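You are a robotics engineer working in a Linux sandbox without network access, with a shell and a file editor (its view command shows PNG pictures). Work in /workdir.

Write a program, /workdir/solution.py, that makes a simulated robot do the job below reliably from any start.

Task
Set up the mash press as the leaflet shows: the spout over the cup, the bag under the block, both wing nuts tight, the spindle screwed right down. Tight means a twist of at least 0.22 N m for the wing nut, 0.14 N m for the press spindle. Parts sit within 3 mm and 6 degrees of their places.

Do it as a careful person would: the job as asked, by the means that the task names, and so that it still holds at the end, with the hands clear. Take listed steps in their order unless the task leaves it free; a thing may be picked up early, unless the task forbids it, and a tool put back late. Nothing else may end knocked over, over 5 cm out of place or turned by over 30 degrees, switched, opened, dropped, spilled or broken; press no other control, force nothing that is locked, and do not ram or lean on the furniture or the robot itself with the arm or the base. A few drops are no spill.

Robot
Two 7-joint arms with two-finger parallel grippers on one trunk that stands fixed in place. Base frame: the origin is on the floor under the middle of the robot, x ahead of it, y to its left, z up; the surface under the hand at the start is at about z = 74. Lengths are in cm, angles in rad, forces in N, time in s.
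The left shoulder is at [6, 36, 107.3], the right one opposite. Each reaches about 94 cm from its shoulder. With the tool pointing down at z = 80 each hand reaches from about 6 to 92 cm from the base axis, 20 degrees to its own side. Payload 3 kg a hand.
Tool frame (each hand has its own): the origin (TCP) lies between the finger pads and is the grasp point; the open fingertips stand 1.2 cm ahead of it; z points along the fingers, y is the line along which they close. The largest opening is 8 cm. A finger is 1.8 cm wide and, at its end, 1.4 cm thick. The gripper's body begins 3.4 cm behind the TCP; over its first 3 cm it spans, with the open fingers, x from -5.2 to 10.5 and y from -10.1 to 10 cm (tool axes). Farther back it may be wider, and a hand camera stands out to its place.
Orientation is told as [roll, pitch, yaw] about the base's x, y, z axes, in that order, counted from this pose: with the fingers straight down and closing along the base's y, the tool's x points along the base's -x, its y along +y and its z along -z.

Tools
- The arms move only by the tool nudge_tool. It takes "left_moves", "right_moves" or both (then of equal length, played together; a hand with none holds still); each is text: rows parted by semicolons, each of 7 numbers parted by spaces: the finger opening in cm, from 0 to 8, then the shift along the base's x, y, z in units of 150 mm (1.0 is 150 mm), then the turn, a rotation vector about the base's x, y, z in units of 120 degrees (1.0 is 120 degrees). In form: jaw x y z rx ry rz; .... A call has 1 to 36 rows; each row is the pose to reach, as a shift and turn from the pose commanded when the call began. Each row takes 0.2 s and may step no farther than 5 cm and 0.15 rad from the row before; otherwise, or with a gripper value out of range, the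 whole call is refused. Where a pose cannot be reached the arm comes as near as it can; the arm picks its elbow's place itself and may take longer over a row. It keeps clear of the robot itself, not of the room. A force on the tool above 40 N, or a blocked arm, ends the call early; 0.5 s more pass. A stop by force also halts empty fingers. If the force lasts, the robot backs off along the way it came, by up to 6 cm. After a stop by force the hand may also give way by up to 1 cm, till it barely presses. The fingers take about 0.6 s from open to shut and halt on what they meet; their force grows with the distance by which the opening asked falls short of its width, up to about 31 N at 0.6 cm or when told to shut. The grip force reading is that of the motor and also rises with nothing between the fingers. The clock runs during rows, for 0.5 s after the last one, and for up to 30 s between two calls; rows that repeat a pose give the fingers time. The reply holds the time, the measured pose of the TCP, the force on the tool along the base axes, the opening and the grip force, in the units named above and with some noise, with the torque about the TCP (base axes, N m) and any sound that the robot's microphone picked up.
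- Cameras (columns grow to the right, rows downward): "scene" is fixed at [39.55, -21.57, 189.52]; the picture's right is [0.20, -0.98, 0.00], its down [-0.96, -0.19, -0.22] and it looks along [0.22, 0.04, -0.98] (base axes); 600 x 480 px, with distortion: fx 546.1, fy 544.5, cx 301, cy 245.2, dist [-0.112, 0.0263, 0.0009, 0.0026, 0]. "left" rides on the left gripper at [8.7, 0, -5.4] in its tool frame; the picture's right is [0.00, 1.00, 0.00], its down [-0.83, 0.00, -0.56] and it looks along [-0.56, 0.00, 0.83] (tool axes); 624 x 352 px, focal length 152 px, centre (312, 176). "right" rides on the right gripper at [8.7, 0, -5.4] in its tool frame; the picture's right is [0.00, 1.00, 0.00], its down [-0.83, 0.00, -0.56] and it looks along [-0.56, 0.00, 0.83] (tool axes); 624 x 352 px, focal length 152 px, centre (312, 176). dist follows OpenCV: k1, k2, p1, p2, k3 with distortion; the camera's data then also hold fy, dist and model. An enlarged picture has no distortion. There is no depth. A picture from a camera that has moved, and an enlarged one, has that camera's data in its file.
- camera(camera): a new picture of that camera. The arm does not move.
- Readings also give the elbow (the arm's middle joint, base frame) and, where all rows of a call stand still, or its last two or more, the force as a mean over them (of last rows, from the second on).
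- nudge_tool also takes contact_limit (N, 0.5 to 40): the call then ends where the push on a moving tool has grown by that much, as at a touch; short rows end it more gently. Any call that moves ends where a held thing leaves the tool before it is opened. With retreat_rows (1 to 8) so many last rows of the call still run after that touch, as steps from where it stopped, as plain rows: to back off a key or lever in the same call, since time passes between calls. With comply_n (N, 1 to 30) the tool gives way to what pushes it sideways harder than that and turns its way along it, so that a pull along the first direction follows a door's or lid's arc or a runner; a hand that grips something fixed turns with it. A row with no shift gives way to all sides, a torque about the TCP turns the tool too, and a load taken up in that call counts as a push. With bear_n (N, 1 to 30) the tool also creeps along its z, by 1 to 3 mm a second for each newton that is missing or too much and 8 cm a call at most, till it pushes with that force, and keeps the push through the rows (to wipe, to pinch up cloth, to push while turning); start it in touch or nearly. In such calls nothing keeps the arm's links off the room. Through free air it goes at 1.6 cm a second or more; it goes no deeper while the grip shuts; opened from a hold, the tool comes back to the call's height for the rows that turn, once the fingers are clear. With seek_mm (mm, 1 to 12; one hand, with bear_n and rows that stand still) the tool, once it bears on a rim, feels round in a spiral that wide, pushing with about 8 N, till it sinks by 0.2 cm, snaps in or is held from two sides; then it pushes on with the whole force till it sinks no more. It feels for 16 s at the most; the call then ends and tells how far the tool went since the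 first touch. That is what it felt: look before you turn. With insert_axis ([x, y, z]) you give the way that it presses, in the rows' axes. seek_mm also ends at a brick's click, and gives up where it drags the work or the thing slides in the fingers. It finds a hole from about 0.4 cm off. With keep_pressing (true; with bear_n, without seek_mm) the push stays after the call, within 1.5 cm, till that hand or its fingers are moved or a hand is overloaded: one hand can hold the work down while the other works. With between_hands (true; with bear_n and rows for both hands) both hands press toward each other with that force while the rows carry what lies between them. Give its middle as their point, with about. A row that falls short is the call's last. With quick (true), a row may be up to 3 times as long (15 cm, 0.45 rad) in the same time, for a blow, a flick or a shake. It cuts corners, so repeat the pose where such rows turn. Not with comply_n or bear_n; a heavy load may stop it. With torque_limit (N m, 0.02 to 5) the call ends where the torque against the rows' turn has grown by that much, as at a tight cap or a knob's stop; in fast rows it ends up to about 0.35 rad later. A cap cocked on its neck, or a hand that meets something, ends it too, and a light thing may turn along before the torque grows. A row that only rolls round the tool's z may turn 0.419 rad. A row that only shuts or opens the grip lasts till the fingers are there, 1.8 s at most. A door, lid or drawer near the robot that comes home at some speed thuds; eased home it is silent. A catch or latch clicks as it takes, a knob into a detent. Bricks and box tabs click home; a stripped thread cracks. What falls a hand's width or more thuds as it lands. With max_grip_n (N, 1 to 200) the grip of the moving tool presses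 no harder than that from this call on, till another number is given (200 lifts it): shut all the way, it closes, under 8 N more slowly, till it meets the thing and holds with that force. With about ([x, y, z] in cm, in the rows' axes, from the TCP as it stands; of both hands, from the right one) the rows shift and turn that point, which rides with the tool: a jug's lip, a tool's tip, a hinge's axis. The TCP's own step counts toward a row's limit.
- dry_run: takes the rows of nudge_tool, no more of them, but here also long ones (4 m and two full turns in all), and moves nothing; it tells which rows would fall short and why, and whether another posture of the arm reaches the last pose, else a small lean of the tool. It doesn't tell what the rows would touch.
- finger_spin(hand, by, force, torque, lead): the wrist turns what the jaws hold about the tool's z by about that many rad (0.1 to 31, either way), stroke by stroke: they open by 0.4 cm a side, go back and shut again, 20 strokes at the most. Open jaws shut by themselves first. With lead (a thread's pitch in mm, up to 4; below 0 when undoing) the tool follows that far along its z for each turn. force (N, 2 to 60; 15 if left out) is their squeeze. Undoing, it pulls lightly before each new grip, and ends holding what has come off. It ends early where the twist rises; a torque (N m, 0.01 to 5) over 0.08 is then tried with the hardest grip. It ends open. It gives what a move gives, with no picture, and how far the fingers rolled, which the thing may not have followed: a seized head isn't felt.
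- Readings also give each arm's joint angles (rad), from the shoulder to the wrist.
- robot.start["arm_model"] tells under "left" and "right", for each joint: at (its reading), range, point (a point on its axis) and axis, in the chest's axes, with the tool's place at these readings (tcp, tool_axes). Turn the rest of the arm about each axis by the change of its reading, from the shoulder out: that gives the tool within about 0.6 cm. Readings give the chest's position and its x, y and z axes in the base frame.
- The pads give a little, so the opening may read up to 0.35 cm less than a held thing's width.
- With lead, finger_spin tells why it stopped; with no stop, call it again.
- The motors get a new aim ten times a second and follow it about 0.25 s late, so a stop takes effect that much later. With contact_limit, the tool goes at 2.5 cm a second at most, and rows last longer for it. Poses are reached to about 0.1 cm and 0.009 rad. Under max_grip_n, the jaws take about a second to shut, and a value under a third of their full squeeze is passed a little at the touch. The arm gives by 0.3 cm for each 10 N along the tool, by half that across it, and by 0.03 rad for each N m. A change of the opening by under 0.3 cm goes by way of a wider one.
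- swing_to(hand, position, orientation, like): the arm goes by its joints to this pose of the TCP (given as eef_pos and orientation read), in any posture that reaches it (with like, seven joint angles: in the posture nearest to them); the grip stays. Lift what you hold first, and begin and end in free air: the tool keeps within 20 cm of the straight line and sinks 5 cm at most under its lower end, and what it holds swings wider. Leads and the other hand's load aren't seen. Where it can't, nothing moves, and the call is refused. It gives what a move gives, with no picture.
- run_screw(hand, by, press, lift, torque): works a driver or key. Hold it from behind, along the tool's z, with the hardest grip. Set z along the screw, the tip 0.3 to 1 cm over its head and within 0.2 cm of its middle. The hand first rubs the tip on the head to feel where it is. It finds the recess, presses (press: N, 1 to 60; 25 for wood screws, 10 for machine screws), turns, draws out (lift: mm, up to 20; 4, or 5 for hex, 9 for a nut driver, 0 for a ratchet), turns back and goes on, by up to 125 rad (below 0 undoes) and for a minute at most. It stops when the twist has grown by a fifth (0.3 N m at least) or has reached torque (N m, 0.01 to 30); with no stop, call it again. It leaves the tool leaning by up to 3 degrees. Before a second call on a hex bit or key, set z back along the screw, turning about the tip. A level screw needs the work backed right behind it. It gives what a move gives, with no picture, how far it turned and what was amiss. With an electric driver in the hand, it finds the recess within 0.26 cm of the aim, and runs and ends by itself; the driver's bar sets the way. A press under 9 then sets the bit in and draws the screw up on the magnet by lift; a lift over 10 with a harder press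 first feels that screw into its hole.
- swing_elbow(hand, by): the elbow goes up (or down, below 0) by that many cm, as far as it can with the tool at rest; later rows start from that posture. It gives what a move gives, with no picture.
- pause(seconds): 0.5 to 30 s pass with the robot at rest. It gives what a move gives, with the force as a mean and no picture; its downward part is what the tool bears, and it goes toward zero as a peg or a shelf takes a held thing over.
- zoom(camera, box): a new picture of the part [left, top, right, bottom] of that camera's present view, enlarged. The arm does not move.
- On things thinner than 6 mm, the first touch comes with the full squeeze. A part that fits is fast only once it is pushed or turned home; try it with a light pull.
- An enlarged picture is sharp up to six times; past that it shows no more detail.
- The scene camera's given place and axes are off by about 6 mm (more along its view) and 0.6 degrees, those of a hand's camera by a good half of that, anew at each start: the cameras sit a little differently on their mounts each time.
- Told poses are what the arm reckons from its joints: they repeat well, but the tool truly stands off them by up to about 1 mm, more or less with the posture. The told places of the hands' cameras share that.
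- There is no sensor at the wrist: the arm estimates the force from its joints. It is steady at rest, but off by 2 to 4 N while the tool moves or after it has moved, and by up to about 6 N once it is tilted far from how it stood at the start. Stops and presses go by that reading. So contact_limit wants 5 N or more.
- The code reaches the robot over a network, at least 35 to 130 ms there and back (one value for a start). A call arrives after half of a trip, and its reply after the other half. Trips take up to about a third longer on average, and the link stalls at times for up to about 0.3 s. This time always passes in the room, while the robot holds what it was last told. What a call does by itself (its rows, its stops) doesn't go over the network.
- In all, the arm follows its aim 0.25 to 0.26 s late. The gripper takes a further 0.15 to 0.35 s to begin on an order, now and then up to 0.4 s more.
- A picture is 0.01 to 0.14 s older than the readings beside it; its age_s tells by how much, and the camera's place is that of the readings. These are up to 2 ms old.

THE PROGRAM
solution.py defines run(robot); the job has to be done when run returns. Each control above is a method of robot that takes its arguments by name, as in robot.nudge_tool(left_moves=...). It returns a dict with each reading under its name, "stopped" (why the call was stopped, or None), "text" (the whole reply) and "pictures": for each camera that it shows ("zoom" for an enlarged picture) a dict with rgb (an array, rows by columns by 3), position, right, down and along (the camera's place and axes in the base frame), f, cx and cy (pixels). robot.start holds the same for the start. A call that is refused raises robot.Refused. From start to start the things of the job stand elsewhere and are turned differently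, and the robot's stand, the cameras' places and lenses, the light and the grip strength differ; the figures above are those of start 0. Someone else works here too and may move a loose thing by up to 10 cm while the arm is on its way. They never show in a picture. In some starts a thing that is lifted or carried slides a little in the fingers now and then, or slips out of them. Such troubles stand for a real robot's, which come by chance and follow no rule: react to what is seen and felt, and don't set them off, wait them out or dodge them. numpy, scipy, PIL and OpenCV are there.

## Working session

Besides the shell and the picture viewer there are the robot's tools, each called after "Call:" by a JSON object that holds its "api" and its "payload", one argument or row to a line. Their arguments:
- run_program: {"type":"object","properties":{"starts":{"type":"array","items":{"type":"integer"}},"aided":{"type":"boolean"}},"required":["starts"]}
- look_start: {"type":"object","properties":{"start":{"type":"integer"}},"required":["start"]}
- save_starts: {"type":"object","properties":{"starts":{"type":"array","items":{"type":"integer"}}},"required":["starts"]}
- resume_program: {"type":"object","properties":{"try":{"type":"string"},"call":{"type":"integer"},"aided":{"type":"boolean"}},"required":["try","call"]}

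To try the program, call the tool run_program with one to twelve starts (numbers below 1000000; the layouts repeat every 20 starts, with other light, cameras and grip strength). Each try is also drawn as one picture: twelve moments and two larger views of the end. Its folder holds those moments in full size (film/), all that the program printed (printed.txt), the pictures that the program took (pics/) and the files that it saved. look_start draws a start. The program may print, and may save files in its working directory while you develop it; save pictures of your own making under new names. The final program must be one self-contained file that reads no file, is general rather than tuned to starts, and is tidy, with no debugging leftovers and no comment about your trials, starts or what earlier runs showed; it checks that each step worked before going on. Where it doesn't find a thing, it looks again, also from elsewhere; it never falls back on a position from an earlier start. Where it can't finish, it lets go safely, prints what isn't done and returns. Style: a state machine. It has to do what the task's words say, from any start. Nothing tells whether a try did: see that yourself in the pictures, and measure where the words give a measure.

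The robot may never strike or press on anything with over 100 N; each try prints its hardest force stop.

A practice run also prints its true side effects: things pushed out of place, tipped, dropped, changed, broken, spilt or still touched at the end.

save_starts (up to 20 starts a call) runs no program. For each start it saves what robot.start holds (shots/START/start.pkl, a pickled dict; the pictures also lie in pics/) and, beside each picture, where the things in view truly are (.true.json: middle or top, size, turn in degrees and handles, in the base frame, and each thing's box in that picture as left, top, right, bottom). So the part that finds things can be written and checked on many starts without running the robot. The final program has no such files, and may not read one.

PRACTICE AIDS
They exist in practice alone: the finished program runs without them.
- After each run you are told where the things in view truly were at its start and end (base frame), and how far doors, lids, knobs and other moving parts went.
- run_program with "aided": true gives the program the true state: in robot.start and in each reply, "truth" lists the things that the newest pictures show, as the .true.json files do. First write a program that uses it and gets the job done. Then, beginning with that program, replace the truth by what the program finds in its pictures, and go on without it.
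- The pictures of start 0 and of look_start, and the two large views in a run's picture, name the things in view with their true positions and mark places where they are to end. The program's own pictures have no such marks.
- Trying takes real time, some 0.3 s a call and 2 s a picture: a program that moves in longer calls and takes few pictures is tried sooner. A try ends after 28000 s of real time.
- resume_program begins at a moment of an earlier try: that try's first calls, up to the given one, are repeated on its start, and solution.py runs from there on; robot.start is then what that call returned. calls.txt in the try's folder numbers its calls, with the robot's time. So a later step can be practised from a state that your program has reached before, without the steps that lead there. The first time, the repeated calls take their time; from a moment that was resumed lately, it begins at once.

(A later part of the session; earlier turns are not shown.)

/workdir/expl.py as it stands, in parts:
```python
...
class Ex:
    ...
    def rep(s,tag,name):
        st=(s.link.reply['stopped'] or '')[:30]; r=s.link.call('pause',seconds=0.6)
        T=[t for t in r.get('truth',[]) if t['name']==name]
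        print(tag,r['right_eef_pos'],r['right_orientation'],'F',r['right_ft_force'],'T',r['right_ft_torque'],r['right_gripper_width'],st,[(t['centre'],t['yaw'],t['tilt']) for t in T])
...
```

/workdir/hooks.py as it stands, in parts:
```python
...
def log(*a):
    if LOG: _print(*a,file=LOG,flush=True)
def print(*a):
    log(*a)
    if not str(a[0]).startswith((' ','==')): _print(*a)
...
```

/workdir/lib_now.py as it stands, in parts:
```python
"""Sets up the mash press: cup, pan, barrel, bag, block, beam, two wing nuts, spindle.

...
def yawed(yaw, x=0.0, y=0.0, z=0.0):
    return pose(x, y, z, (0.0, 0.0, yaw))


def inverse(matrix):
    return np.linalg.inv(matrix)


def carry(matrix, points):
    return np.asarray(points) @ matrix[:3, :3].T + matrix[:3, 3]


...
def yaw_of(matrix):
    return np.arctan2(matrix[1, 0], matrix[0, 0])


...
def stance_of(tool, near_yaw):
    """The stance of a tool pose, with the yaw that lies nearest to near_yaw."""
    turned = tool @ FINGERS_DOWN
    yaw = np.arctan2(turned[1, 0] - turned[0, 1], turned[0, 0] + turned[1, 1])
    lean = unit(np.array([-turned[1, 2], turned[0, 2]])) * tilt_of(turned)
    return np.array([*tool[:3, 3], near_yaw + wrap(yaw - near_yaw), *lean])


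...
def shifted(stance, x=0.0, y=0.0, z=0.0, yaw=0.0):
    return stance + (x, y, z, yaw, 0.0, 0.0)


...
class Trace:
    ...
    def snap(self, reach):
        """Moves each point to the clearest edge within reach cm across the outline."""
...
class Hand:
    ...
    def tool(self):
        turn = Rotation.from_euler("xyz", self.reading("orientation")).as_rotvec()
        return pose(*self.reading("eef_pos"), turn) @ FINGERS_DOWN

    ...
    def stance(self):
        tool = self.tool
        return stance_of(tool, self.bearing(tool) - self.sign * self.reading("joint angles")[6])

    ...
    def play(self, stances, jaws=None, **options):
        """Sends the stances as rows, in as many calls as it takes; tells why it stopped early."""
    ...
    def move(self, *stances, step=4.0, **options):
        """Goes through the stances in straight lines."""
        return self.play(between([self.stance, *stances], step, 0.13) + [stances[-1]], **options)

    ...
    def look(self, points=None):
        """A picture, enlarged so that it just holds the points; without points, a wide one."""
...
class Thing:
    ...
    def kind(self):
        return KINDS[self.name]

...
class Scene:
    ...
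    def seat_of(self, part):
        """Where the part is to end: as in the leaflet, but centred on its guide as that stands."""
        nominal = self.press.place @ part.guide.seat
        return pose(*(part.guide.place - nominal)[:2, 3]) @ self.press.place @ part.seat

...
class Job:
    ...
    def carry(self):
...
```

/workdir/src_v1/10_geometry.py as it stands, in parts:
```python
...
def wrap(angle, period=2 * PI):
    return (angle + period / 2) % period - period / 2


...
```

View /workdir/tmp/v.png

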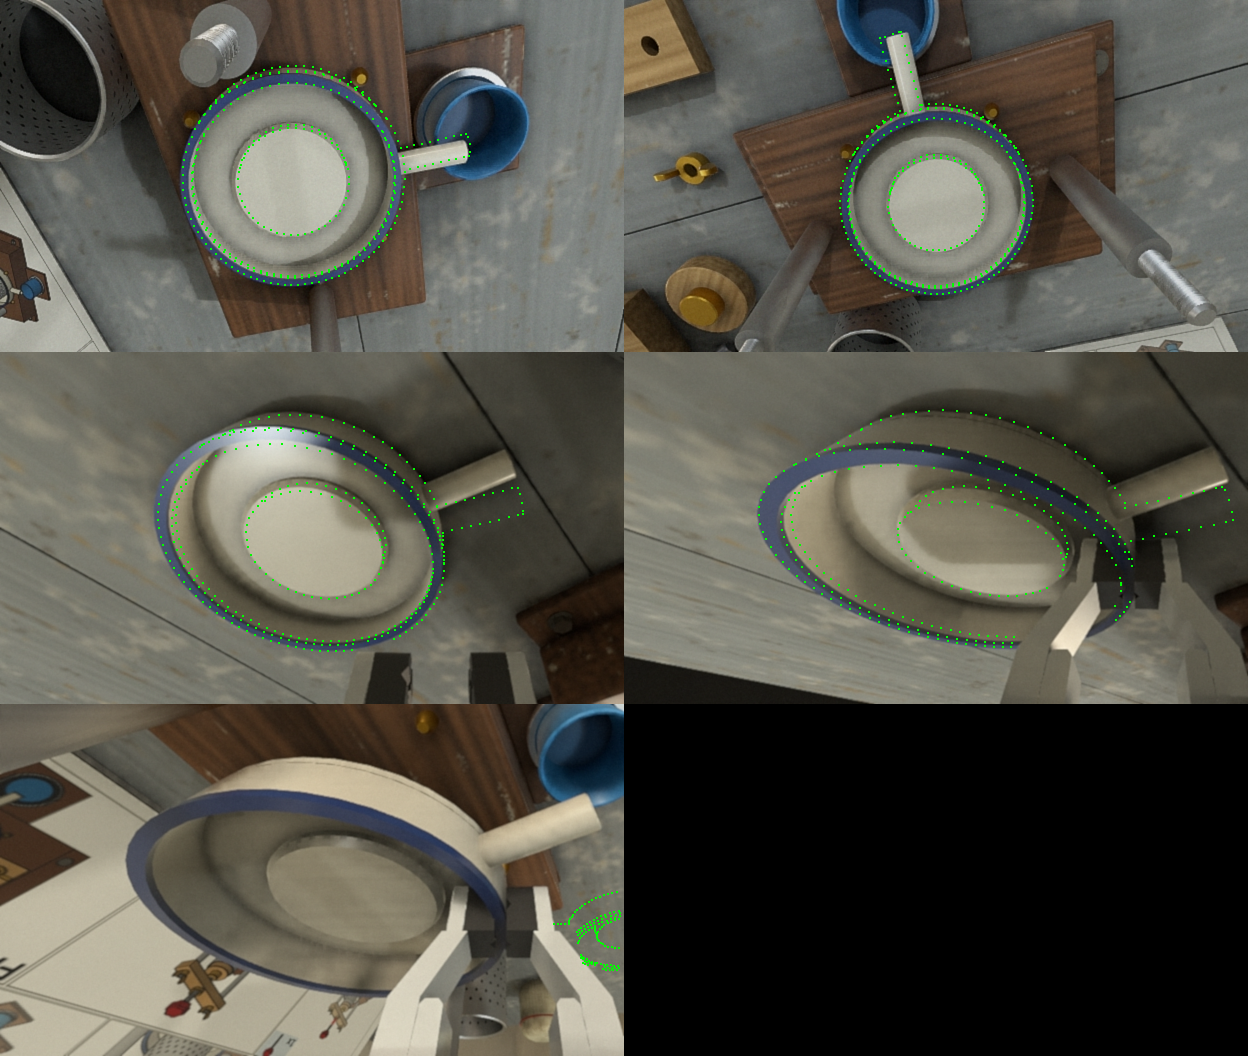

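```bash
cd /workdir; awk '/== GRIP nut/{c++} c==2' runs/038_start9/log.txt | awk '/== INSPECT/{exit} 1' | sed -E 's/stopped in row ([0-9]+) \((right|left) hand\): (.{28}).*/STOP r\1/; s/Tz=[^ ]+ //; s/el=.* q5=[^ ]+//' | cut -c1-190; grep -m1 "   press" runs/038_start9/log.txt;  grep "seen\|beam" runs/038_start9/log.txt | tail -12 | cut -c1-200
```

```text
== GRIP nut @270 t=566
   #271 t=569 r n3 p=[60.53, -45.62, 77.97] o=[-0.002, 0.003, 0.312] F=[-1.1, -1.5, 2.2] w=3.81  
   #272 t=571 r n10 p=[60.51, -45.63, 75.45] o=[-0.002, 0.003, 0.312] F=[-0.4, -0.4, 2.1] w=3.81  
   #273 t=572 r n1 p=[60.51, -45.64, 75.43] o=[0.005, -0.004, 0.312] F=[-1.9, -0.3, 1.4] w=1.8  
   place [ 60.64 -45.64  75.13] tilt 0.4 | true [60.6, -45.6, 75.2] yaw -162.0 tilt 0 err [ 0.04 -0.04 -0.07]
== CARRY nut @274 t=572
   #275 t=581 r n36 p=[66.95, -11.2, 97.65] o=[0.0, -0.004, 0.787] F=[-2.4, -0.1, 0.1] w=1.8  
   #276 t=582 r n2 p=[66.98, -11.21, 97.61] o=[0.0, -0.004, 0.787] F=[-1.7, -0.9, 0.4] w=1.8  
== SEAT nut @276 t=582
   held [ 67.09 -11.15  97.31] tilt 0.2 | true [67.1, -11.2, 97.4] yaw -135.0 tilt 0 err [-0.01  0.05 -0.09] slid 0.31 change [-0.24 -0.03  0.19 -0.48  0.84  0.09] 
   own  [ 67.02 -11.25  97.43] tilt 1.0 | true [67.1, -11.2, 97.4] yaw -135.0 tilt 0 err [-0.08 -0.05  0.03]
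   #279 t=583 r n2 p=[67.02, -11.13, 96.62] o=[0.005, -0.021, 0.787] F=[-1.5, -0.5, -0.3] w=1.8  
   #280 t=585 r n5 p=[67.03, -11.13, 95.69] o=[0.005, -0.019, 0.787] F=[-0.6, -0.6, 0.5] w=1.8  
   #281 t=587 r n9 p=[67.01, -11.16, 94.89] o=[0.005, -0.019, 0.787] F=[-0.3, -0.3, 1.2] w=1.8  STOP r6
   #282 t=588 r n5 p=[66.89, -11.08, 96.98] o=[0.005, -0.019, 0.787] F=[0.7, -0.3, -0.5] w=1.8  
== SEAT nut @282 t=588
   held [ 66.93 -11.12  96.8 ] tilt 0.1 | true [67.0, -11.1, 96.7] yaw -135.0 tilt 1 err [-0.07 -0.02  0.1 ] slid 0.07 change [-0.06  0.01 -0.01 -0.14  0.41 -0.02] 
   own  [ 66.89 -11.15  96.78] tilt 0.5 | true [67.0, -11.1, 96.7] yaw -135.0 tilt 1 err [-0.11 -0.05  0.08]
   #285 t=590 r n2 p=[67.17, -11.08, 96.59] o=[0.009, -0.028, 0.787] F=[-1.4, -0.5, -0.3] w=1.8  
   #286 t=592 r n5 p=[67.16, -11.08, 95.67] o=[0.009, -0.028, 0.787] F=[-0.6, -0.3, 0.8] w=1.8  
   #287 t=593 r n9 p=[67.14, -11.1, 95.02] o=[0.009, -0.028, 0.787] F=[-1.2, -0.1, 0.0] w=1.8  STOP r5
   #288 t=595 r n5 p=[67.15, -11.13, 97.06] o=[0.002, -0.026, 0.787] F=[-1.7, -1.1, -0.4] w=1.8  
== SEAT nut @288 t=595
   held [ 67.15 -11.2   96.86] tilt 0.3 | true [67.2, -11.1, 96.8] yaw -135.0 tilt 1 err [-0.05 -0.1   0.06] slid 0.12 change [ 0.09 -0.   -0.06 -0.24  0.26  0.3 ] 
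   own  [ 67.21 -11.13  96.8 ] tilt 0.6 | true [67.2, -11.1, 96.8] yaw -135.0 tilt 1 err [ 0.01 -0.03 -0.  ]
   #291 t=596 r n2 p=[67.01, -11.05, 96.7] o=[0.005, -0.033, 0.786] F=[-1.2, 0.1, -0.5] w=1.8  
   #292 t=598 r n5 p=[67.01, -11.05, 95.77] o=[0.005, -0.033, 0.786] F=[-1.3, -1.1, 1.2] w=1.8  
   #293 t=600 r n9 p=[67.04, -11.06, 94.94] o=[0.005, -0.033, 0.786] F=[-0.7, -1.1, -0.2] w=1.8  STOP r7
   #294 t=601 r n5 p=[66.96, -11.01, 97.05] o=[0.014, -0.03, 0.785] F=[-0.8, -0.8, -1.1] w=1.8  
== SEAT nut @294 t=601
   held [ 67.02 -11.01  96.79] tilt 0.2 | true [67.0, -11.0, 96.8] yaw -135.0 tilt 1 err [ 0.02 -0.01 -0.01] slid 0.14 change [-0.08  0.01  0.07  0.72  1.99 -0.29] 
   own  [ 66.99 -11.04  96.85] tilt 2.3 | true [67.0, -11.0, 96.8] yaw -135.0 tilt 1 err [-0.01 -0.04  0.05]
   #297 t=603 r n2 p=[66.9, -11.04, 96.59] o=[-0.002, -0.066, 0.785] F=[-1.0, -0.3, -0.5] w=1.8  
   #298 t=605 r n5 p=[66.91, -11.04, 95.73] o=[-0.002, -0.066, 0.785] F=[-1.1, 1.2, 0.1] w=1.8  
   #299 t=606 r n9 p=[66.95, -11.14, 94.88] o=[-0.002, -0.066, 0.785] F=[-1.4, -1.5, 0.5] w=1.8  STOP r6
   #300 t=608 r n5 p=[66.87, -10.91, 97.05] o=[-0.002, -0.066, 0.785] F=[-0.1, -0.2, -1.4] w=1.8  
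== SEAT nut @300 t=608
   held [ 66.91 -10.94  96.85] tilt 0.0 | true [67.0, -10.9, 96.8] yaw -135.0 tilt 1 err [-0.09 -0.04  0.05] slid 0.07 change [ 0.01 -0.03 -0.05 -0.74  0.37  0.44] 
   own  [ 66.93 -10.94  96.8 ] tilt 0.9 | true [67.0, -10.9, 96.8] yaw -135.0 tilt 1 err [-0.07 -0.04  0.  ]
   #303 t=610 r n2 p=[66.78, -11.08, 96.69] o=[0.014, -0.07, 0.786] F=[-1.6, -0.2, -0.3] w=1.8  
   #304 t=611 r n5 p=[66.78, -11.12, 95.79] o=[0.014, -0.07, 0.786] F=[-0.7, -0.5, 0.2] w=1.8  
   #305 t=613 r n9 p=[66.87, -11.21, 94.9] o=[0.012, -0.07, 0.786] F=[2.6, -1.1, 0.1] w=1.8  STOP r7
   #306 t=615 r n5 p=[66.75, -11.0, 97.01] o=[0.014, -0.07, 0.785] F=[0.4, -0.2, -0.7] w=1.8  
== SEAT nut @306 t=615
   held [ 66.81 -11.02  96.76] tilt 0.2 | true [66.8, -10.9, 96.7] yaw -135.0 tilt 2 err [ 0.01 -0.12  0.06] slid 0.08 change [-0.04  0.03  0.05  0.35 -0.44 -0.2 ] 
   own  [ 66.76 -11.04  96.81] tilt 0.6 | true [66.8, -10.9, 96.7] yaw -135.0 tilt 2 err [-0.04 -0.14  0.11]
   #309 t=616 r n2 p=[66.88, -11.16, 96.55] o=[0.007, -0.073, 0.785] F=[-0.8, -0.4, -0.5] w=1.8  
   #310 t=618 r n5 p=[66.92, -11.16, 95.66] o=[0.003, -0.064, 0.785] F=[-0.9, -0.5, 1.1] w=1.8  
   #311 t=620 r n9 p=[66.95, -11.23, 94.23] o=[0.002, -0.066, 0.785] F=[-0.4, 0.1, 0.6] w=1.8  STOP r9
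   #312 t=622 r n1 p=[66.95, -11.23, 94.23] o=[0.002, -0.066, 0.785] F=[-0.5, 0.3, 0.0] w=3.81  
   #313 t=623 r n3 p=[66.94, -11.24, 95.72] o=[0.002, -0.066, 0.785] F=[-1.0, -0.4, -1.4] w=3.81  
   press [ 67.02 -18.97  74.     0.     0.     0.07] mount [-0.    0.04 -0.53 -0.06  0.42  0.2 ]
== GRIP beam @160 t=369
== CARRY beam @164 t=375
== SEAT beam @165 t=381
== INSPECT beam @171 t=391
   seen [ 67.01 -18.97  91.36] tilt 0.3 | true [67.0, -19.0, 91.4] yaw 90.0 tilt 0 err [ 0.01  0.03 -0.04] off seat [-0.   -0.   -0.04 -0.04 -0.32 -0.08]
== CHOOSE beam @175 t=397
   seen [ 67.06 -26.79  93.89] tilt 0.7 | true [67.1, -26.8, 93.9] yaw -146.0 tilt 0 err [-0.04  0.01 -0.01] off seat [ 0.01 -0.03  0.69  0.14  0.72 34.  ]
   seen [ 67.04 -26.77  93.15] tilt 0.1 | true [67.1, -26.8, 93.2] yaw 169.0 tilt 0 err [-0.06  0.03 -0.05] off seat [  0.01   0.    -0.05   0.11  -0.02 -11.77]
   seen [ 67.04 -11.18  93.95] tilt 0.6 | true [67.1, -11.2, 93.9] yaw -135.0 tilt 0 err [-0.06  0.02  0.05] off seat [ 0.01 -0.02  0.75 -0.09  0.64 45.19]
   seen [ 67.04 -11.19  93.19] tilt 0.6 | true [67.1, -11.2, 93.2] yaw 178.0 tilt 0 err [-0.06  0.01 -0.01] off seat [ 0.03 -0.01 -0.01  0.52 -0.27 -2.44]
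   seen [ 66.94 -18.93  94.14] tilt 1.1 | true [67.0, -19.0, 94.4] yaw -147.0 tilt 0 err [-0.06  0.07 -0.26] off seat [-0.1   0.24  0.94  1.05 -0.3  -0.03]
   seen [ 66.96 -18.95  93.03] tilt 1.2 | true [67.0, -19.0, 93.2] yaw -146.0 tilt 0 err [-0.04  0.05 -0.17] off seat [-0.09  0.23 -0.17  1.19 -0.22 -0.02]
```

```bash
cd /workdir; awk '/== GRIP spindle/{c++} c>=1' runs/038_start14/log.txt | head -75 | sed -E 's/stopped in row ([0-9]+) \((right|left) hand\): (.{28}).*/STOP r\1 \3/' | cut -c1-170
```

```text
== GRIP spindle @430 t=888
   #431 t=890 r n3 p=[83.57, -38.7, 78.73] o=[-0.007, 0.6, 2.536] F=[1.2, 0.1, 1.9] Tz=0.04 w=6.8 el=119 q5=-0.9 
   #432 t=893 r n10 p=[83.6, -38.57, 76.24] o=[-0.007, 0.6, 2.536] F=[1.9, 1.0, 2.0] Tz=0.01 w=6.8 el=117 q5=-0.9 
   #433 t=894 r n1 p=[83.6, -38.61, 76.25] o=[0.001, 0.6, 2.541] F=[1.5, 0.9, 1.6] Tz=-0.05 w=4.85 el=117 q5=-0.9 
   place [ 87.02 -40.94  75.52] tilt 80.0 | true [87.0, -41.0, 75.5] yaw -125.0 tilt 80 err [0.02 0.06 0.02]
== CARRY spindle @434 t=894
   #435 t=902 r n34 p=[77.02, -8.88, 104.49] o=[-0.002, -0.796, 1.965] F=[0.6, -0.4, -2.3] Tz=0.07 w=4.85 el=119 q5=0.1 
== SEAT spindle @435 t=902
   held [ 77.04  -8.87 100.29] tilt 0.7 | true [77.0, -8.7, 100.3] yaw -161.0 tilt 2 err [ 0.04 -0.17 -0.01] slid 0.29 change [ 0.11 -0.24 -0.11 -1.57 -0.54  0.01] 
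   own  [ 76.92  -8.72 100.19] tilt 1.6 | true [77.0, -8.7, 100.3] yaw -161.0 tilt 2 err [-0.08 -0.02 -0.11]
   #438 t=903 r n2 p=[77.25, -9.28, 103.71] o=[0.005, -0.772, 1.96] F=[0.5, 0.3, -1.5] Tz=0.11 w=4.85 el=118 q5=0.1 
   #439 t=905 r n5 p=[77.25, -9.19, 102.78] o=[0.005, -0.772, 1.96] F=[0.6, 0.8, -1.4] Tz=0.23 w=4.85 el=118 q5=0.1 
   #440 t=909 r n19 p=[77.14, -9.06, 98.65] o=[0.002, -0.771, 1.964] F=[0.1, 0.0, 1.1] Tz=0.14 w=4.85 el=117 q5=0.1 STOP r19 the force on the tool change
   #441 t=910 r n1 p=[77.14, -9.06, 98.64] o=[0.002, -0.771, 1.964] F=[0.3, -0.3, 0.8] Tz=0.13 w=6.84 el=117 q5=0.1 
   #442 t=911 r n3 p=[77.18, -9.1, 100.15] o=[0.004, -0.769, 1.964] F=[0.6, 0.4, -1.3] Tz=-0.02 w=6.84 el=118 q5=0.1 
   guide [77.17 -9.14 90.05 -0.12 -1.27  0.28]
== INSPECT spindle @442 t=911
   #443 t=914 r n13 p=[75.28, -9.91, 106.41] o=[-0.002, 0.0, 1.461] F=[1.0, -0.3, -0.3] Tz=0.08 w=6.84 el=127 q5=-0.3 
   #445 t=918 r n16 p=[75.22, -9.88, 106.41] o=[0.0, 0.0, -0.14] F=[2.6, -0.2, 0.2] Tz=0.02 w=6.84 el=127 q5=-0.1 
   seen [76.75 -8.82 94.2 ] tilt 3.1 | true [77.1, -8.9, 94.4] yaw -161.0 tilt 0 err [-0.35  0.08 -0.2 ] off seat [-0.69  0.32  1.01 -0.13  3.07 -0.18]
   belief 0.55 edge 0.48 colour 0.67 spill 0.03 views [444, 446]
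== SCREW spindle @446 t=918
   #447 t=923 r n17 p=[77.2, -9.12, 102.67] o=[0.005, -0.003, 1.572] F=[0.7, -1.0, 1.0] Tz=0.12 w=6.23 el=123 q5=-0.3 
   #448 t=925 r n2 p=[77.12, -9.2, 99.64] o=[0.0, 0.002, 1.57] F=[-0.4, -0.4, -0.9] Tz=0.23 w=6.23 el=123 q5=-0.4 
   #449 t=927 r n5 p=[77.12, -9.15, 98.72] o=[-0.002, 0.002, 1.57] F=[0.8, -0.3, -0.5] Tz=0.3 w=6.23 el=123 q5=-0.4 
   #450 t=929 r n1 p=[77.03, -9.22, 98.73] o=[0.002, -0.002, 1.571] F=[-5.1, -1.9, 0.0] Tz=0.19 w=4.48 el=123 q5=-0.4 
   #451 t=931 r n6 p=[76.76, -8.79, 98.62] o=[-0.002, 0.002, -0.332] F=[-11.2, 2.6, 0.4] Tz=0.01 w=4.24 el=124 q5=-0.1 
   #452 t=932 r n1 p=[76.76, -8.82, 98.6] o=[-0.002, 0.002, -0.333] F=[0.3, -1.2, 0.5] Tz=0.06 w=6.23 el=124 q5=-0.1 
   #453 t=935 r n9 p=[77.68, -9.43, 98.58] o=[0.002, -0.002, 2.812] F=[1.8, -0.7, 0.7] Tz=0.02 w=6.23 el=122 q5=-0.5 
   #454 t=937 r n1 p=[77.73, -9.12, 98.57] o=[-0.004, 0.0, 2.81] F=[7.1, 6.8, 0.8] Tz=-0.05 w=4.24 el=122 q5=-0.5 
   #455 t=939 r n9 p=[76.67, -8.74, 98.38] o=[0.002, 0.004, -0.339] F=[-11.6, 7.2, 0.9] Tz=0.13 w=4.24 el=124 q5=-0.1 
   #456 t=941 r n1 p=[76.68, -8.78, 98.37] o=[0.001, 0.002, -0.344] F=[-0.4, 0.3, 0.7] Tz=0.08 w=6.23 el=124 q5=-0.1 
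   #457 t=944 r n10 p=[77.58, -9.61, 98.52] o=[0.0, -0.004, 2.815] F=[0.1, 0.2, -0.1] Tz=0.05 w=6.23 el=122 q5=-0.5 
   #458 t=946 r n1 p=[77.74, -9.14, 98.54] o=[-0.002, -0.002, 2.805] F=[10.2, 12.7, 0.2] Tz=-0.03 w=4.24 el=122 q5=-0.5 
   #459 t=949 r n9 p=[76.6, -8.73, 98.36] o=[0.0, 0.005, -0.332] F=[-14.5, 5.1, 2.3] Tz=0.05 w=4.24 el=124 q5=-0.1 
   #460 t=950 r n1 p=[76.61, -8.76, 98.35] o=[0.0, 0.004, -0.332] F=[0.7, -0.7, 0.1] Tz=0.04 w=6.23 el=124 q5=-0.1 
   #461 t=952 r n9 p=[77.74, -9.72, 98.27] o=[0.0, -0.007, 2.806] F=[0.3, -0.9, 1.0] Tz=0.07 w=6.23 el=122 q5=-0.5 
   #462 t=955 r n1 p=[77.89, -9.18, 98.27] o=[-0.002, -0.005, 2.796] F=[13.6, 12.3, 0.9] Tz=0.0 w=4.24 el=121 q5=-0.5 
   #463 t=957 r n9 p=[76.59, -9.54, 98.15] o=[0.007, 0.003, 0.956] F=[-1.4, 0.1, 3.4] Tz=0.16 w=4.24 el=124 q5=-0.2 STOP r6 the torque grew by the amoun
   #464 t=958 r n1 p=[76.72, -9.33, 98.11] o=[0.002, 0.003, 0.895] F=[-20.6, -9.2, 6.9] Tz=0.17 w=4.24 el=124 q5=-0.2 
   #465 t=959 r n1 p=[76.76, -9.23, 98.11] o=[0.002, 0.004, 0.843] F=[-22.3, -8.7, 4.3] Tz=0.25 w=4.24 el=124 q5=-0.2 
   #466 t=960 r n1 p=[76.83, -9.11, 98.11] o=[0.002, 0.005, 0.778] F=[-22.3, -6.1, 4.1] Tz=0.21 w=4.24 el=123 q5=-0.2 
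   #467 t=960 r n1 p=[76.91, -9.02, 98.07] o=[0.002, 0.0, 0.719] F=[-23.4, -3.4, 3.0] Tz=0.21 w=4.24 el=123 q5=-0.2 
   #468 t=961 r n1 p=[76.98, -8.96, 98.07] o=[0.002, 0.007, 0.658] F=[-23.6, -3.5, 1.8] Tz=0.05 w=4.24 el=123 q5=-0.2 
   #469 t=962 r n1 p=[77.03, -8.92, 98.06] o=[0.0, 0.002, 0.599] F=[-23.8, -0.9, 1.9] Tz=0.02 w=4.24 el=123 q5=-0.2 
   #470 t=962 r n1 p=[77.07, -8.89, 98.07] o=[0.002, 0.002, 0.532] F=[-22.2, 1.0, 0.5] Tz=0.06 w=4.24 el=123 q5=-0.2 
   #471 t=963 r n1 p=[77.08, -8.88, 98.06] o=[0.002, 0.0, 0.476] F=[-25.3, 0.5, 0.8] Tz=0.15 w=4.24 el=123 q5=-0.2 
   #472 t=964 r n1 p=[77.09, -8.88, 98.06] o=[0.0, 0.004, 0.419] F=[-23.2, 1.7, 1.3] Tz=0.1 w=4.24 el=123 q5=-0.2 
   #473 t=965 r n1 p=[77.11, -8.87, 98.06] o=[0.002, 0.004, 0.358] F=[-22.7, 4.7, -1.3] Tz=0.12 w=4.24 el=123 q5=-0.2 
   #474 t=966 r n1 p=[77.11, -8.88, 98.05] o=[0.002, 0.0, 0.297] F=[-22.5, 5.8, -1.3] Tz=0.16 w=4.24 el=123 q5=-0.2 
   #475 t=966 r n1 p=[77.1, -8.87, 98.05] o=[0.001, 0.003, 0.239] F=[-20.1, 9.3, -3.2] Tz=0.08 w=4.24 el=123 q5=-0.2 
   #476 t=967 r n1 p=[77.12, -8.87, 98.05] o=[0.0, 0.0, 0.178] F=[-20.2, 11.7, -4.7] Tz=0.15 w=4.24 el=123 q5=-0.2 
   #477 t=968 r n1 p=[77.13, -8.88, 98.05] o=[0.0, 0.004, 0.117] F=[-22.0, 10.3, -4.3] Tz=0.19 w=4.24 el=123 q5=-0.1 
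   #478 t=969 r n1 p=[77.14, -8.88, 98.05] o=[0.0, 0.002, 0.057] F=[-18.7, 11.1, -5.0] Tz=0.18 w=4.24 el=123 q5=-0.1 
   #479 t=970 r n1 p=[77.14, -8.88, 98.05] o=[0.0, 0.004, 0.057] F=[-17.6, 11.2, -5.5] Tz=0.11 w=4.24 el=123 q5=-0.1 
   #480 t=970 r n2 p=[77.27, -8.97, 98.04] o=[-0.002, 0.001, -0.332] F=[-13.1, 15.1, -7.0] Tz=0.07 w=4.24 el=123 q5=-0.1 
   #481 t=972 r n1 p=[77.36, -8.99, 98.05] o=[-0.002, 0.0, -0.333] F=[0.0, 1.1, -0.6] Tz=0.08 w=6.23 el=123 q5=-0.1 
   #482 t=974 r n9 p=[77.83, -10.13, 98.51] o=[-0.005, -0.011, 2.806] F=[0.7, -1.4, -0.9] Tz=0.17 w=6.23 el=122 q5=-0.4 
   #483 t=976 r n1 p=[77.87, -9.26, 98.56] o=[-0.009, -0.012, 2.798] F=[8.3, 16.1, 0.5] Tz=-0.08 w=4.39 el=122 q5=-0.4 
   #484 t=978 r n9 p=[77.19, -10.05, 98.45] o=[0.014, -0.014, 1.662] F=[-3.5, -1.5, -0.2] Tz=0.15 w=4.24 el=123 q5=-0.3 STOP r5 the torque grew by the amoun
   #485 t=979 r n2 p=[77.11, -9.78, 98.32] o=[0.004, 0.0, 1.599] F=[-11.3, -15.0, 7.0] Tz=0.26 w=4.24 el=123 q5=-0.3 
   #486 t=980 r n1 p=[77.04, -9.63, 98.31] o=[0.007, 0.005, 1.537] F=[-21.9, -26.3, 12.9] Tz=0.3 w=4.28 el=123 q5=-0.3 
   #487 t=980 r n1 p=[77.02, -9.5, 98.32] o=[0.007, 0.003, 1.511] F=[-6.4, -3.1, 2.5] Tz=0.12 w=4.28 el=123 q5=-0.3 STOP r1 the force on the tool passed
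   #488 t=981 r n1 p=[76.98, -9.48, 98.31] o=[0.009, 0.0, 1.421] F=[-16.2, -11.0, 9.0] Tz=0.12 w=4.28 el=123 q5=-0.3  stops so far: 1, the hardest at 42 N
   #489 t=982 r n1 p=[76.96, -9.43, 98.32] o=[0.007, 0.005, 1.367] F=[-26.8, -19.8, 14.7] Tz=0.18 w=4.28 el=123 q5=-0.3  stops so far: 1, the hardest at 42 N
   #490 t=983 r n1 p=[76.94, -9.38, 98.33] o=[0.007, 0.004, 1.323] F=[-6.2, -4.4, 2.4] Tz=0.05 w=4.28 el=123 q5=-0.3 STOP r1 the force on the tool passed
   #491 t=984 r n1 p=[76.91, -9.35, 98.3] o=[0.005, 0.003, 1.237] F=[-18.2, -10.5, 9.6] Tz=0.02 w=4.28 el=123 q5=-0.2  stops so far: 2, the hardest at 43 N
   #492 t=984 r n1 p=[76.89, -9.33, 98.3] o=[0.005, 0.002, 1.178] F=[-21.3, -12.7, 10.8] Tz=0.09 w=4.28 el=124 q5=-0.2  stops so far: 2, the hardest at 43 N
   #493 t=985 r n1 p=[76.89, -9.27, 98.28] o=[0.007, 0.002, 1.122] F=[-26.6, -12.8, 12.7] Tz=0.1 w=4.24 el=123 q5=-0.2  stops so far: 2, the hardest at 43 N
   #494 t=986 r n1 p=[76.88, -9.23, 98.28] o=[0.009, -0.002, 1.067] F=[-30.7, -13.7, 14.8] Tz=0.17 w=4.24 el=123 q5=-0.2  stops so far: 2, the hardest at 43 N
   #495 t=987 r n1 p=[76.89, -9.19, 98.29] o=[0.007, 0.002, 1.023] F=[-8.6, -3.2, 3.1] Tz=0.13 w=4.24 el=124 q5=-0.2 STOP r1 the force on the tool passed
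   #496 t=988 r n1 p=[76.89, -9.15, 98.29] o=[0.005, 0.004, 0.939] F=[-18.7, -7.5, 8.0] Tz=0.26 w=4.24 el=123 q5=-0.2  stops so far: 3, the hardest at 43 N
   #497 t=988 r n1 p=[76.87, -9.14, 98.28] o=[0.005, 0.003, 0.881] F=[-23.5, -8.5, 11.9] Tz=0.3 w=4.24 el=124 q5=-0.2  stops so far: 3, the hardest at 43 N
   #498 t=989 r n1 p=[76.87, -9.11, 98.28] o=[0.007, 0.005, 0.82] F=[-28.3, -9.0, 13.0] Tz=0.27 w=4.24 el=123 q5=-0.2  stops so far: 3, the hardest at 43 N
   #499 t=990 r n1 p=[76.94, -9.05, 98.27] o=[0.009, -0.002, 0.766] F=[-28.1, -7.8, 14.3] Tz=0.24 w=4.24 el=124 q5=-0.2  stops so far: 3, the hardest at 43 N
```

```bash
cd /workdir; cat expl.py; cat build.sh; cat ed.py; sed -n 278,284p runs/038_start9/calls.txt | cut -c1-250; grep -rl seek_mm runs/*/calls.txt | head
```

```text
import sys; sys.path.insert(0,'/workdir')
from lib_now import *
import pickle
from PIL import Image
np.set_printoptions(precision=2, suppress=True, linewidth=200)
def vec(P): return np.r_[P[:3,3],np.degrees(Rotation.from_matrix(P[:3,:3]).as_rotvec())]
class Ex:
    def __init__(s,robot,run,n,which=0):
        first=pickle.load(open(f'/workdir/runs/{run}/first.pkl','rb'))
        class R:
            start=first
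            def __getattr__(q,n): return getattr(robot,n)
        s.robot=robot; s.link=Link(R()); s.h=Hand(s.link,'right'); s.link.call('pause',seconds=0.5)
        s.snap=[x for x in pickle.load(open(f'/workdir/runs/{run}/snaps.pkl','rb')) if x['n']==n][which]
        s.h.mount,s.h.white,s.h.jaw=s.snap['hands']['right']; s.scene=Scene(); s.V=[]
        for t,d in zip(s.scene.things,s.snap['things']): vars(t).update(d)
    def rep(s,tag,name):
        st=(s.link.reply['stopped'] or '')[:30]; r=s.link.call('pause',seconds=0.6)
        T=[t for t in r.get('truth',[]) if t['name']==name]
        print(tag,r['right_eef_pos'],r['right_orientation'],'F',r['right_ft_force'],'T',r['right_ft_torque'],r['right_gripper_width'],st,[(t['centre'],t['yaw'],t['tilt']) for t in T])
    def look(s,pts):
        v=s.h.look(pts); s.V.append(dict(n=len(s.V),side='right',tool=v.tool,width=s.h.width,rgb=v.rgb.astype(np.uint8),focal=v.focal,centre=v.centre,told=v.told,truth=None))
        pickle.dump(s.V,open('views.pkl','wb')); pickle.dump([s.snap],open('snaps.pkl','wb')); return v
#!/bin/bash
cd /workdir; cat src/*.py > solution.py; [ "$1" = dev ] && cat hooks.py >> solution.py; python -c "import solution" && wc -l solution.py
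def sub(f,a,b,n=1):
    f='/workdir/src/'+f; s=open(f).read(); assert s.count(a)==n,(f,a,s.count(a)); open(f,'w').write(s.replace(a,b))
278 582.1 s zoom
279 583.4 s nudge_tool
280 585.0 s nudge_tool
281 586.9 s nudge_tool
282 588.5 s nudge_tool
283 588.5 s zoom
284 588.6 s zoom
```

```bash
cd /workdir; cat src/*.py > lib_now.py; cat > solution.py <<'E'
exec(open('/workdir/expl.py').read())
def run(robot):
    e=Ex(robot,'038_start9',276); h=e.h
    st=e.snap['step']; part=e.scene.parts[e.snap['part']]
    seat=e.scene.seat_of(part); place=h.tool@st['held']
    goal=stance_of(seat@yawed(yaw_of(inverse(seat)@place))@inverse(st['held']),h.stance[3])
    print('goal',goal)
    for off,bear,mm in (((0,0),8,4),((.2,0),8,4),((0,-.3),8,5),((-.25,.25),5,6),((.1,.1),5,4),((.45,0),8,6)):
        g=shifted(goal,*off)
        h.move(shifted(g,z=3.2)); h.move(shifted(g,z=2.3),step=.25)
        s=h.move(shifted(g,z=0.4),step=.25,contact_limit=7)
        t=e.link.reply['time']
        print(off,'touch',(h.stance-goal),bool(s))
        if h.stance[2]-goal[2]>1.2:
            h.play([h.aim]*3,bear_n=bear,seek_mm=mm)
            r=e.link.reply
            print('   seek',(h.stance-goal),round(r['time']-t,1),r['stopped'],[l for l in r['text'].split('\n') if not l.startswith(('time','left_','right_','chest'))],h.width)
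            h.aim=h.stance
        h.move(shifted(h.aim,z=2.0),step=.5)
        e.look(carry(h.tool@st['held'],part.kind.skin)); e.rep('   up','wing nut')
E
```

```text
(no output)
```

Call:
{"api": "resume_program", "payload": {
  "try": "038_start9",
  "call": 276,
  "aided": true
}}

```text
start 9: the program ran to its end; ended at 660 s after 42 calls; force stops 0; side effects: mp nut1 is still touched; picture: runs/039_start9/film.png
truly, at the start (base frame, cm): drip cup middle [55.4, -8.6, 75.8], turned 133.0 degrees; drip pan middle [62.7, 7.9, 75.0], turned -146.0 degrees; perforated barrel middle [78.3, -10.7, 77.3], turned 39.0 degrees; cassava mash bag middle [79.2, 10.1, 76.6], turned -128.0 degrees; pressing block middle [73.9, -37.9, 75.8], turned 128.0 degrees; cross beam middle [44.5, -31.9, 75.4], turned 27.0 degrees; wing nut middle [62.6, -36.2, 75.2], turned -135.0 degrees; wing nut middle [60.6, -45.6, 75.2], turned -162.0 degrees; press spindle middle [83.9, -46.9, 75.5], turned -4.0 degrees
truly, at the end (base frame, cm): drip cup middle [57.0, -19.0, 76.4], turned 134.0 degrees; drip pan middle [65.4, -18.9, 79.5], turned -91.0 degrees; perforated barrel middle [67.0, -18.9, 82.2], turned 38.0 degrees; cassava mash bag middle [67.0, -18.8, 82.0], turned -121.0 degrees; pressing block middle [67.1, -18.9, 86.4], turned -146.0 degrees; cross beam middle [67.0, -19.0, 91.4], turned 90.0 degrees; wing nut middle [67.1, -26.8, 93.2], turned 169.0 degrees; wing nut middle [67.0, -11.2, 95.9], turned -134.0 degrees; press spindle middle [83.9, -46.9, 75.5], turned -4.0 degrees; leaflet middle [95.0, -17.7, 87.3], turned -90.0 degrees; spindle holder middle [73.1, -48.5, 75.8], turned -90.0 degrees
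manded pose is now the measured one ["right joints allow a turn about the tool's z of: [2.618, -3.665]", 'the right tool went since the first touch: [-0.02, 0.29, -0.83]', 'stopped in row 3 (right hand): it sank and bears again, or is held from two sides; the commanded pose is now the measured one'] 1.8
   up [66.97, -11.24, 96.24] [-0.002, -0.005, 0.787] F [-1.2, -0.3, -1.8] T [-0.11, -0.16, -0.3] 1.8  [([67.1, -26.8, 93.2], 169.0, 0), ([67.1, -11.2, 95.9], -135.0, 0)]
(-0.25, 0.25) touch [-0.23  0.28  1.6  -0.   -0.   -0.  ] True
   seek [ 0.07 -0.02  0.76 -0.    0.    0.  ] 5.9 stopped in row 3 (right hand): it sank and bears again, or is held from two sides; the commanded pose is now the measured one ["right joints allow a turn about the tool's z of: [2.618, -3.665]", 'the right tool went since the first touch: [0.29, -0.28, -0.83]', 'stopped in row 3 (right hand): it sank and bears again, or is held from two sides; the commanded pose is now the measured one'] 1.8
   up [66.94, -11.22, 96.27] [0.002, -0.002, 0.786] F [-1.6, -0.5, -0.9] T [-0.02, -0.26, -0.22] 1.8  [([67.1, -26.8, 93.2], 169.0, 0), ([67.0, -11.2, 95.9], -134.0, 0)]
(0.1, 0.1) touch [ 0.09  0.09  1.48 -0.    0.    0.  ] True
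   seek [ 0.07  0.    0.79 -0.   -0.    0.  ] 3.3 stopped in row 3 (right hand): it sank and bears again, or is held from two sides; the commanded pose is now the measured one ["right joints allow a turn about the tool's z of: [2.618, -3.665]", 'the right tool went since the first touch: [-0.03, -0.07, -0.67]', 'stopped in row 3 (right hand): it sank and bears again, or is held from two sides; the commanded pose is now the measured one'] 1.8
   up [66.97, -11.2, 96.29] [0.0, 0.004, 0.785] F [-2.4, 0.9, -1.3] T [-0.2, -0.29, -0.13] 1.8  [([67.1, -26.8, 93.2], 169.0, 0), ([67.0, -11.2, 95.9], -134.0, 0)]
(0.45, 0) touch [ 0.45  0.04  1.62 -0.    0.01 -0.  ] True
   seek [ 0.09  0.01  0.79 -0.    0.   -0.  ] 5.0 stopped in row 3 (right hand): it sank and bears again, or is held from two sides; the commanded pose is now the measured one ["right joints allow a turn about the tool's z of: [2.618, -3.665]", 'the right tool went since the first touch: [-0.39, -0.02, -0.84]', 'stopped in row 3 (right hand): it sank and bears again, or is held from two sides; the commanded pose is now the measured one'] 1.78
   up [66.99, -11.22, 96.29] [-0.002, -0.002, 0.786] F [-1.6, -1.0, -1.4] T [-0.01, -0.17, -0.21] 1.8  [([67.1, -26.8, 93.2], 169.0, 0), ([67.0, -11.2, 95.9], -134.0, 0)]
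```

```bash
cd /workdir; cut -c1-130 runs/039_start9/printed.txt; grep -o "stopped in row[^[']*" runs/039_start9/printed.txt | sort | uniq -c
```

```text
goal [ 66.9  -11.22  93.5    0.79   0.    -0.  ]
(0, 0) touch [ 0.08  0.    0.75  0.   -0.    0.  ] True
   up [66.92, -11.2, 96.21] [-0.002, 0.005, 0.789] F [-0.5, 0.2, -0.1] T [-0.21, -0.13, -0.21] 1.8  [([67.1, -26.8, 93.2], 169.0, 
(0.2, 0) touch [0.08 0.01 0.75 0.   0.   0.  ] True
   up [67.09, -11.2, 96.24] [0.002, -0.002, 0.789] F [-0.8, -1.0, -1.0] T [0.04, -0.18, -0.22] 1.8  [([67.1, -26.8, 93.2], 169.0, 
(0, -0.3) touch [ 0.1  -0.3   1.58 -0.    0.   -0.  ] True
   seek [ 0.06  0.    0.75 -0.    0.   -0.  ] 3.6 stopped in row 3 (right hand): it sank and bears again, or is held from two side
   up [66.97, -11.24, 96.24] [-0.002, -0.005, 0.787] F [-1.2, -0.3, -1.8] T [-0.11, -0.16, -0.3] 1.8  [([67.1, -26.8, 93.2], 169.0
(-0.25, 0.25) touch [-0.23  0.28  1.6  -0.   -0.   -0.  ] True
   seek [ 0.07 -0.02  0.76 -0.    0.    0.  ] 5.9 stopped in row 3 (right hand): it sank and bears again, or is held from two side
   up [66.94, -11.22, 96.27] [0.002, -0.002, 0.786] F [-1.6, -0.5, -0.9] T [-0.02, -0.26, -0.22] 1.8  [([67.1, -26.8, 93.2], 169.0
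(0.1, 0.1) touch [ 0.09  0.09  1.48 -0.    0.    0.  ] True
   seek [ 0.07  0.    0.79 -0.   -0.    0.  ] 3.3 stopped in row 3 (right hand): it sank and bears again, or is held from two side
   up [66.97, -11.2, 96.29] [0.0, 0.004, 0.785] F [-2.4, 0.9, -1.3] T [-0.2, -0.29, -0.13] 1.8  [([67.1, -26.8, 93.2], 169.0, 0), 
(0.45, 0) touch [ 0.45  0.04  1.62 -0.    0.01 -0.  ] True
   seek [ 0.09  0.01  0.79 -0.    0.   -0.  ] 5.0 stopped in row 3 (right hand): it sank and bears again, or is held from two side
   up [66.99, -11.22, 96.29] [-0.002, -0.002, 0.786] F [-1.6, -1.0, -1.4] T [-0.01, -0.17, -0.21] 1.8  [([67.1, -26.8, 93.2], 169.
      4 stopped in row 3 (right hand): it sank and bears again, or is held from two sides; the commanded pose is now the measured one
      4 stopped in row 3 (right hand): it sank and bears again, or is held from two sides; the commanded pose is now the measured one 
```

```bash
cd /workdir; grep "== SEAT" runs/038_start9/log.txt | tr '\n' ' '; cat > solution.py <<'E'
exec(open('/workdir/expl.py').read())
def run(robot):
    L=[l.split() for l in open('/workdir/runs/038_start9/log.txt') if l.startswith('== SEAT')]
    w=min(L,key=lambda w:abs(float(w[4][2:])-robot.start['time'])); n=int(w[3][1:])
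    e=Ex(robot,'038_start9',n); h=e.h
    st=e.snap['step']; part=e.scene.parts[e.snap['part']]
    seat=e.scene.seat_of(part); place=h.tool@st['held']
    turn=yaw_of(inverse(seat)@place); turn-=wrap(turn,part.kind.period) if part.keyed else 0
    goal=stance_of(seat@yawed(turn)@inverse(st['held']),h.stance[3])
    name={'beam':'cross beam','spindle':'press spindle','block':'pressing block','barrel':'perforated barrel','pan':'drip pan','cup':'drip cup'}[part.name]
    print('goal',goal,part.name)
    for off,bear,mm in (((.3,0),8,5),((0,-.35),8,6),((-.4,.4),8,8),((0,.2),6,6),((0,0),8,6)):
        g=shifted(goal,*off)
        h.move(shifted(g,z=part.mouth+1.6)); h.move(shifted(g,z=part.mouth+.7),step=.25)
        s=h.move(shifted(g,z=part.drop-.3),step=.25,contact_limit=7)
        t=e.link.reply['time']
        print(off,'touch',(h.stance-goal),bool(s))
        if h.stance[2]-goal[2]>part.drop+.2:
            h.play([h.aim]*3,bear_n=bear,seek_mm=mm,insert_axis=[0,0,-1])
            r=e.link.reply
            print('   seek',(h.stance-goal),round(r['time']-t,1),r['stopped'][30:100],h.width)
            h.aim=h.stance
        h.move(np.r_[h.aim[:2],goal[2]+part.mouth+1.6,h.aim[3:]],step=.5)
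        e.look(carry(h.tool@st['held'],part.kind.skin)); e.rep('   up',name)
E
```

```text
== SEAT cup @39 t=112 == SEAT pan @56 t=144 == SEAT barrel @73 t=180 == SEAT bag @131 t=320 == SEAT block @148 t=352 == SEAT beam @165 t=381 == SEAT nut @184 t=418 == SEAT nut @276 t=582 == SEAT nut @282 t=588 == SEAT nut @288 t=595 == SEAT nut @294 t=601 == SEAT nut @300 t=608 == SEAT nut @306 t=615 == SEAT spindle @426 t=830 
```

Call:
{"api": "resume_program", "payload": {
  "try": "038_start9",
  "call": 426,
  "aided": true
}}

```text
start 9: the program ran to its end; ended at 899 s after 34 calls; force stops 0; side effects: mp spindle is still touched; picture: runs/040_start9/film.png
truly, at the start (base frame, cm): drip cup middle [55.4, -8.6, 75.8], turned 133.0 degrees; drip pan middle [62.7, 7.9, 75.0], turned -146.0 degrees; perforated barrel middle [78.3, -10.7, 77.3], turned 39.0 degrees; cassava mash bag middle [79.2, 10.1, 76.6], turned -128.0 degrees; pressing block middle [73.9, -37.9, 75.8], turned 128.0 degrees; cross beam middle [44.5, -31.9, 75.4], turned 27.0 degrees; wing nut middle [62.6, -36.2, 75.2], turned -135.0 degrees; wing nut middle [60.6, -45.6, 75.2], turned -162.0 degrees; press spindle middle [83.9, -46.9, 75.5], turned -4.0 degrees
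truly, at the end (base frame, cm): drip cup middle [57.0, -19.0, 76.4], turned 134.0 degrees; drip pan middle [65.4, -18.9, 79.5], turned -91.0 degrees; perforated barrel middle [67.0, -18.9, 82.2], turned 38.0 degrees; pressing block middle [67.1, -18.9, 86.4], turned -146.0 degrees; cross beam middle [67.0, -19.0, 91.4], turned 90.0 degrees; wing nut middle [67.1, -26.8, 93.2], turned 169.0 degrees; wing nut middle [67.1, -11.2, 93.2], turned -177.0 degrees; press spindle middle [67.1, -19.0, 99.2], turned -148.0 degrees; leaflet middle [95.0, -17.7, 87.3], turned -90.0 degrees; spindle holder middle [73.1, -48.5, 75.8], turned -90.0 degrees
goal [ 66.99 -18.98  97.48   2.21   0.52   0.39] spindle
(0.3, 0) touch [ 0.23  0.03  4.4   0.   -0.    0.01] True
   seek [ 0.    0.07  1.3   0.01 -0.   -0.02] 4.9  it sank and bears again, or is held from two sides; the commanded pos 4.86
   up [67.02, -18.91, 103.66] [-0.023, -0.634, 2.234] F [-3.6, -1.4, -2.5] T [0.19, -0.29, -0.69] 4.84  [([67.0, -18.9, 99.3], -145.0, 0)]
(0, -0.35) touch [ 0.03 -0.39  4.66 -0.   -0.   -0.  ] True
   seek [ 0.02  0.03  1.33  0.01  0.02 -0.  ] 6.9  it sank and bears again, or is held from two sides; the commanded pos 4.84
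   up [67.06, -18.98, 103.63] [-0.024, -0.663, 2.229] F [-4.6, -1.2, -0.7] T [0.05, -0.44, -0.68] 4.84  [([67.1, -19.0, 99.3], -147.0, 0)]
(-0.4, 0.4) touch [-0.29  0.35  4.32  0.   -0.   -0.01] True
   seek [-0.05  0.16  1.33  0.    0.01 -0.01] 4.3  it sank and bears again, or is held from two sides; the commanded pos 4.84
   up [66.94, -18.83, 103.66] [-0.014, -0.651, 2.224] F [-3.8, -1.5, -1.7] T [0.14, -0.28, -0.68] 4.84  [([67.0, -18.9, 99.3], -147.0, 0)]
(0, 0.2) touch [-0.06  0.15  1.35 -0.   -0.    0.  ] True
   up [67.03, -18.79, 103.62] [0.005, -0.644, 2.211] F [-3.2, -1.6, -2.2] T [0.28, -0.09, -0.47] 4.84  [([67.1, -18.9, 99.3], -147.0, 0)]
(0, 0) touch [-0.04  0.12  1.34  0.    0.    0.  ] True
   up [67.02, -18.93, 103.62] [-0.005, -0.644, 2.219] F [-2.9, -1.2, -0.9] T [-0.02, -0.13, -0.43] 4.84  [([67.1, -19.0, 99.2], -148.0, 0)]
```

Call:
{"api": "resume_program", "payload": {
  "try": "038_start9",
  "call": 165,
  "aided": true
}}

```text
start 9: the program ran to its end; ended at 495 s after 38 calls; force stops 2, the hardest at 46 N; side effects: mp bar is still touched; picture: runs/041_start9/film.png
truly, at the start (base frame, cm): drip cup middle [55.4, -8.6, 75.8], turned 133.0 degrees; drip pan middle [62.7, 7.9, 75.0], turned -146.0 degrees; perforated barrel middle [78.3, -10.7, 77.3], turned 39.0 degrees; cassava mash bag middle [79.2, 10.1, 76.6], turned -128.0 degrees; pressing block middle [73.9, -37.9, 75.8], turned 128.0 degrees; cross beam middle [44.5, -31.9, 75.4], turned 27.0 degrees; wing nut middle [62.6, -36.2, 75.2], turned -135.0 degrees; wing nut middle [60.6, -45.6, 75.2], turned -162.0 degrees; press spindle middle [83.9, -46.9, 75.5], turned -4.0 degrees
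truly, at the end (base frame, cm): drip cup middle [57.0, -19.0, 76.4], turned 134.0 degrees; drip pan middle [65.4, -18.9, 79.5], turned -91.0 degrees; perforated barrel middle [67.0, -18.9, 82.2], turned 38.0 degrees; cassava mash bag middle [67.0, -18.8, 82.0], turned -121.0 degrees; pressing block middle [67.1, -18.9, 86.4], turned -146.0 degrees; cross beam middle [67.0, -19.0, 96.3], turned 90.0 degrees; wing nut middle [62.6, -36.2, 75.2], turned -135.0 degrees; wing nut middle [60.6, -45.6, 75.2], turned -162.0 degrees; press spindle middle [83.9, -46.9, 75.5], turned -4.0 degrees; leaflet middle [95.0, -17.7, 87.3], turned -90.0 degrees; spindle holder middle [73.1, -48.5, 75.8], turned -90.0 degrees
goal [ 66.98 -18.92  91.6    1.57   0.     0.  ] beam
(0.3, 0) touch [0.29 0.02 3.63 0.01 0.01 0.  ] True
   seek [ 0.7  -0.18  2.63  0.02  0.06 -0.  ] 7.2  it sank and bears again, or is held from two sides; the commanded pos 3.54
   up [67.64, -19.1, 96.8] [-0.005, -0.054, 1.594] F [-0.7, -0.5, -2.7] T [-0.11, -0.01, -0.3] 3.54  [([67.7, -19.1, 96.6], 85.0, 7)]
(0, -0.35) touch [ 0.03 -0.3   3.61  0.   -0.   -0.  ] True
   seek [-0.63  0.14  2.56  0.02 -0.11 -0.01] 19.0  it sank and bears again, or is held from two sides; the commanded pos 3.54
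   up [66.22, -18.74, 94.43] [0.007, 0.129, 1.579] F [-1.8, -2.6, -2.7] T [0.04, -0.06, 0.07] 3.54 stopped in row 7 (right hand): [([66.2, -18.8, 94.2], 84.0, 8)]
(-0.4, 0.4) touch [-0.39  0.53  3.59  0.    0.01 -0.01] True
   seek [-0.6   0.11  2.6   0.02 -0.11 -0.01] 8.3  it sank and bears again, or is held from two sides; the commanded pos 3.54
   up [66.27, -18.63, 95.06] [0.007, 0.126, 1.581] F [7.9, 8.7, -32.4] T [-0.79, -0.28, -0.93] 3.54  [([66.3, -18.7, 94.8], 84.0, 12)]
(0, 0.2) touch [0.08 0.07 0.77 0.   0.   0.  ] True
   seek [ 0.05  0.07  0.27 -0.05 -0.    0.01] 12.8  it sank and bears again, or is held from two sides; the commanded pos 3.56
   up [67.04, -18.82, 96.76] [0.005, 0.0, 1.522] F [-1.6, -0.4, -1.4] T [-0.09, -0.22, -0.2] 3.56  [([67.0, -18.9, 96.3], 90.0, 0)]
(0, 0) touch [ 0.02  0.05  3.86  0.   -0.    0.  ] True
   seek [ 0.   -0.01  0.26 -0.06 -0.04 -0.  ] 5.8  it sank and bears again, or is held from two sides; the commanded pos 3.54
   up [67.05, -18.96, 96.74] [-0.009, 0.037, 1.51] F [-0.3, -0.4, -1.6] T [-0.06, -0.02, -0.28] 3.54  [([67.0, -19.0, 96.3], 90.0, 0)]
```

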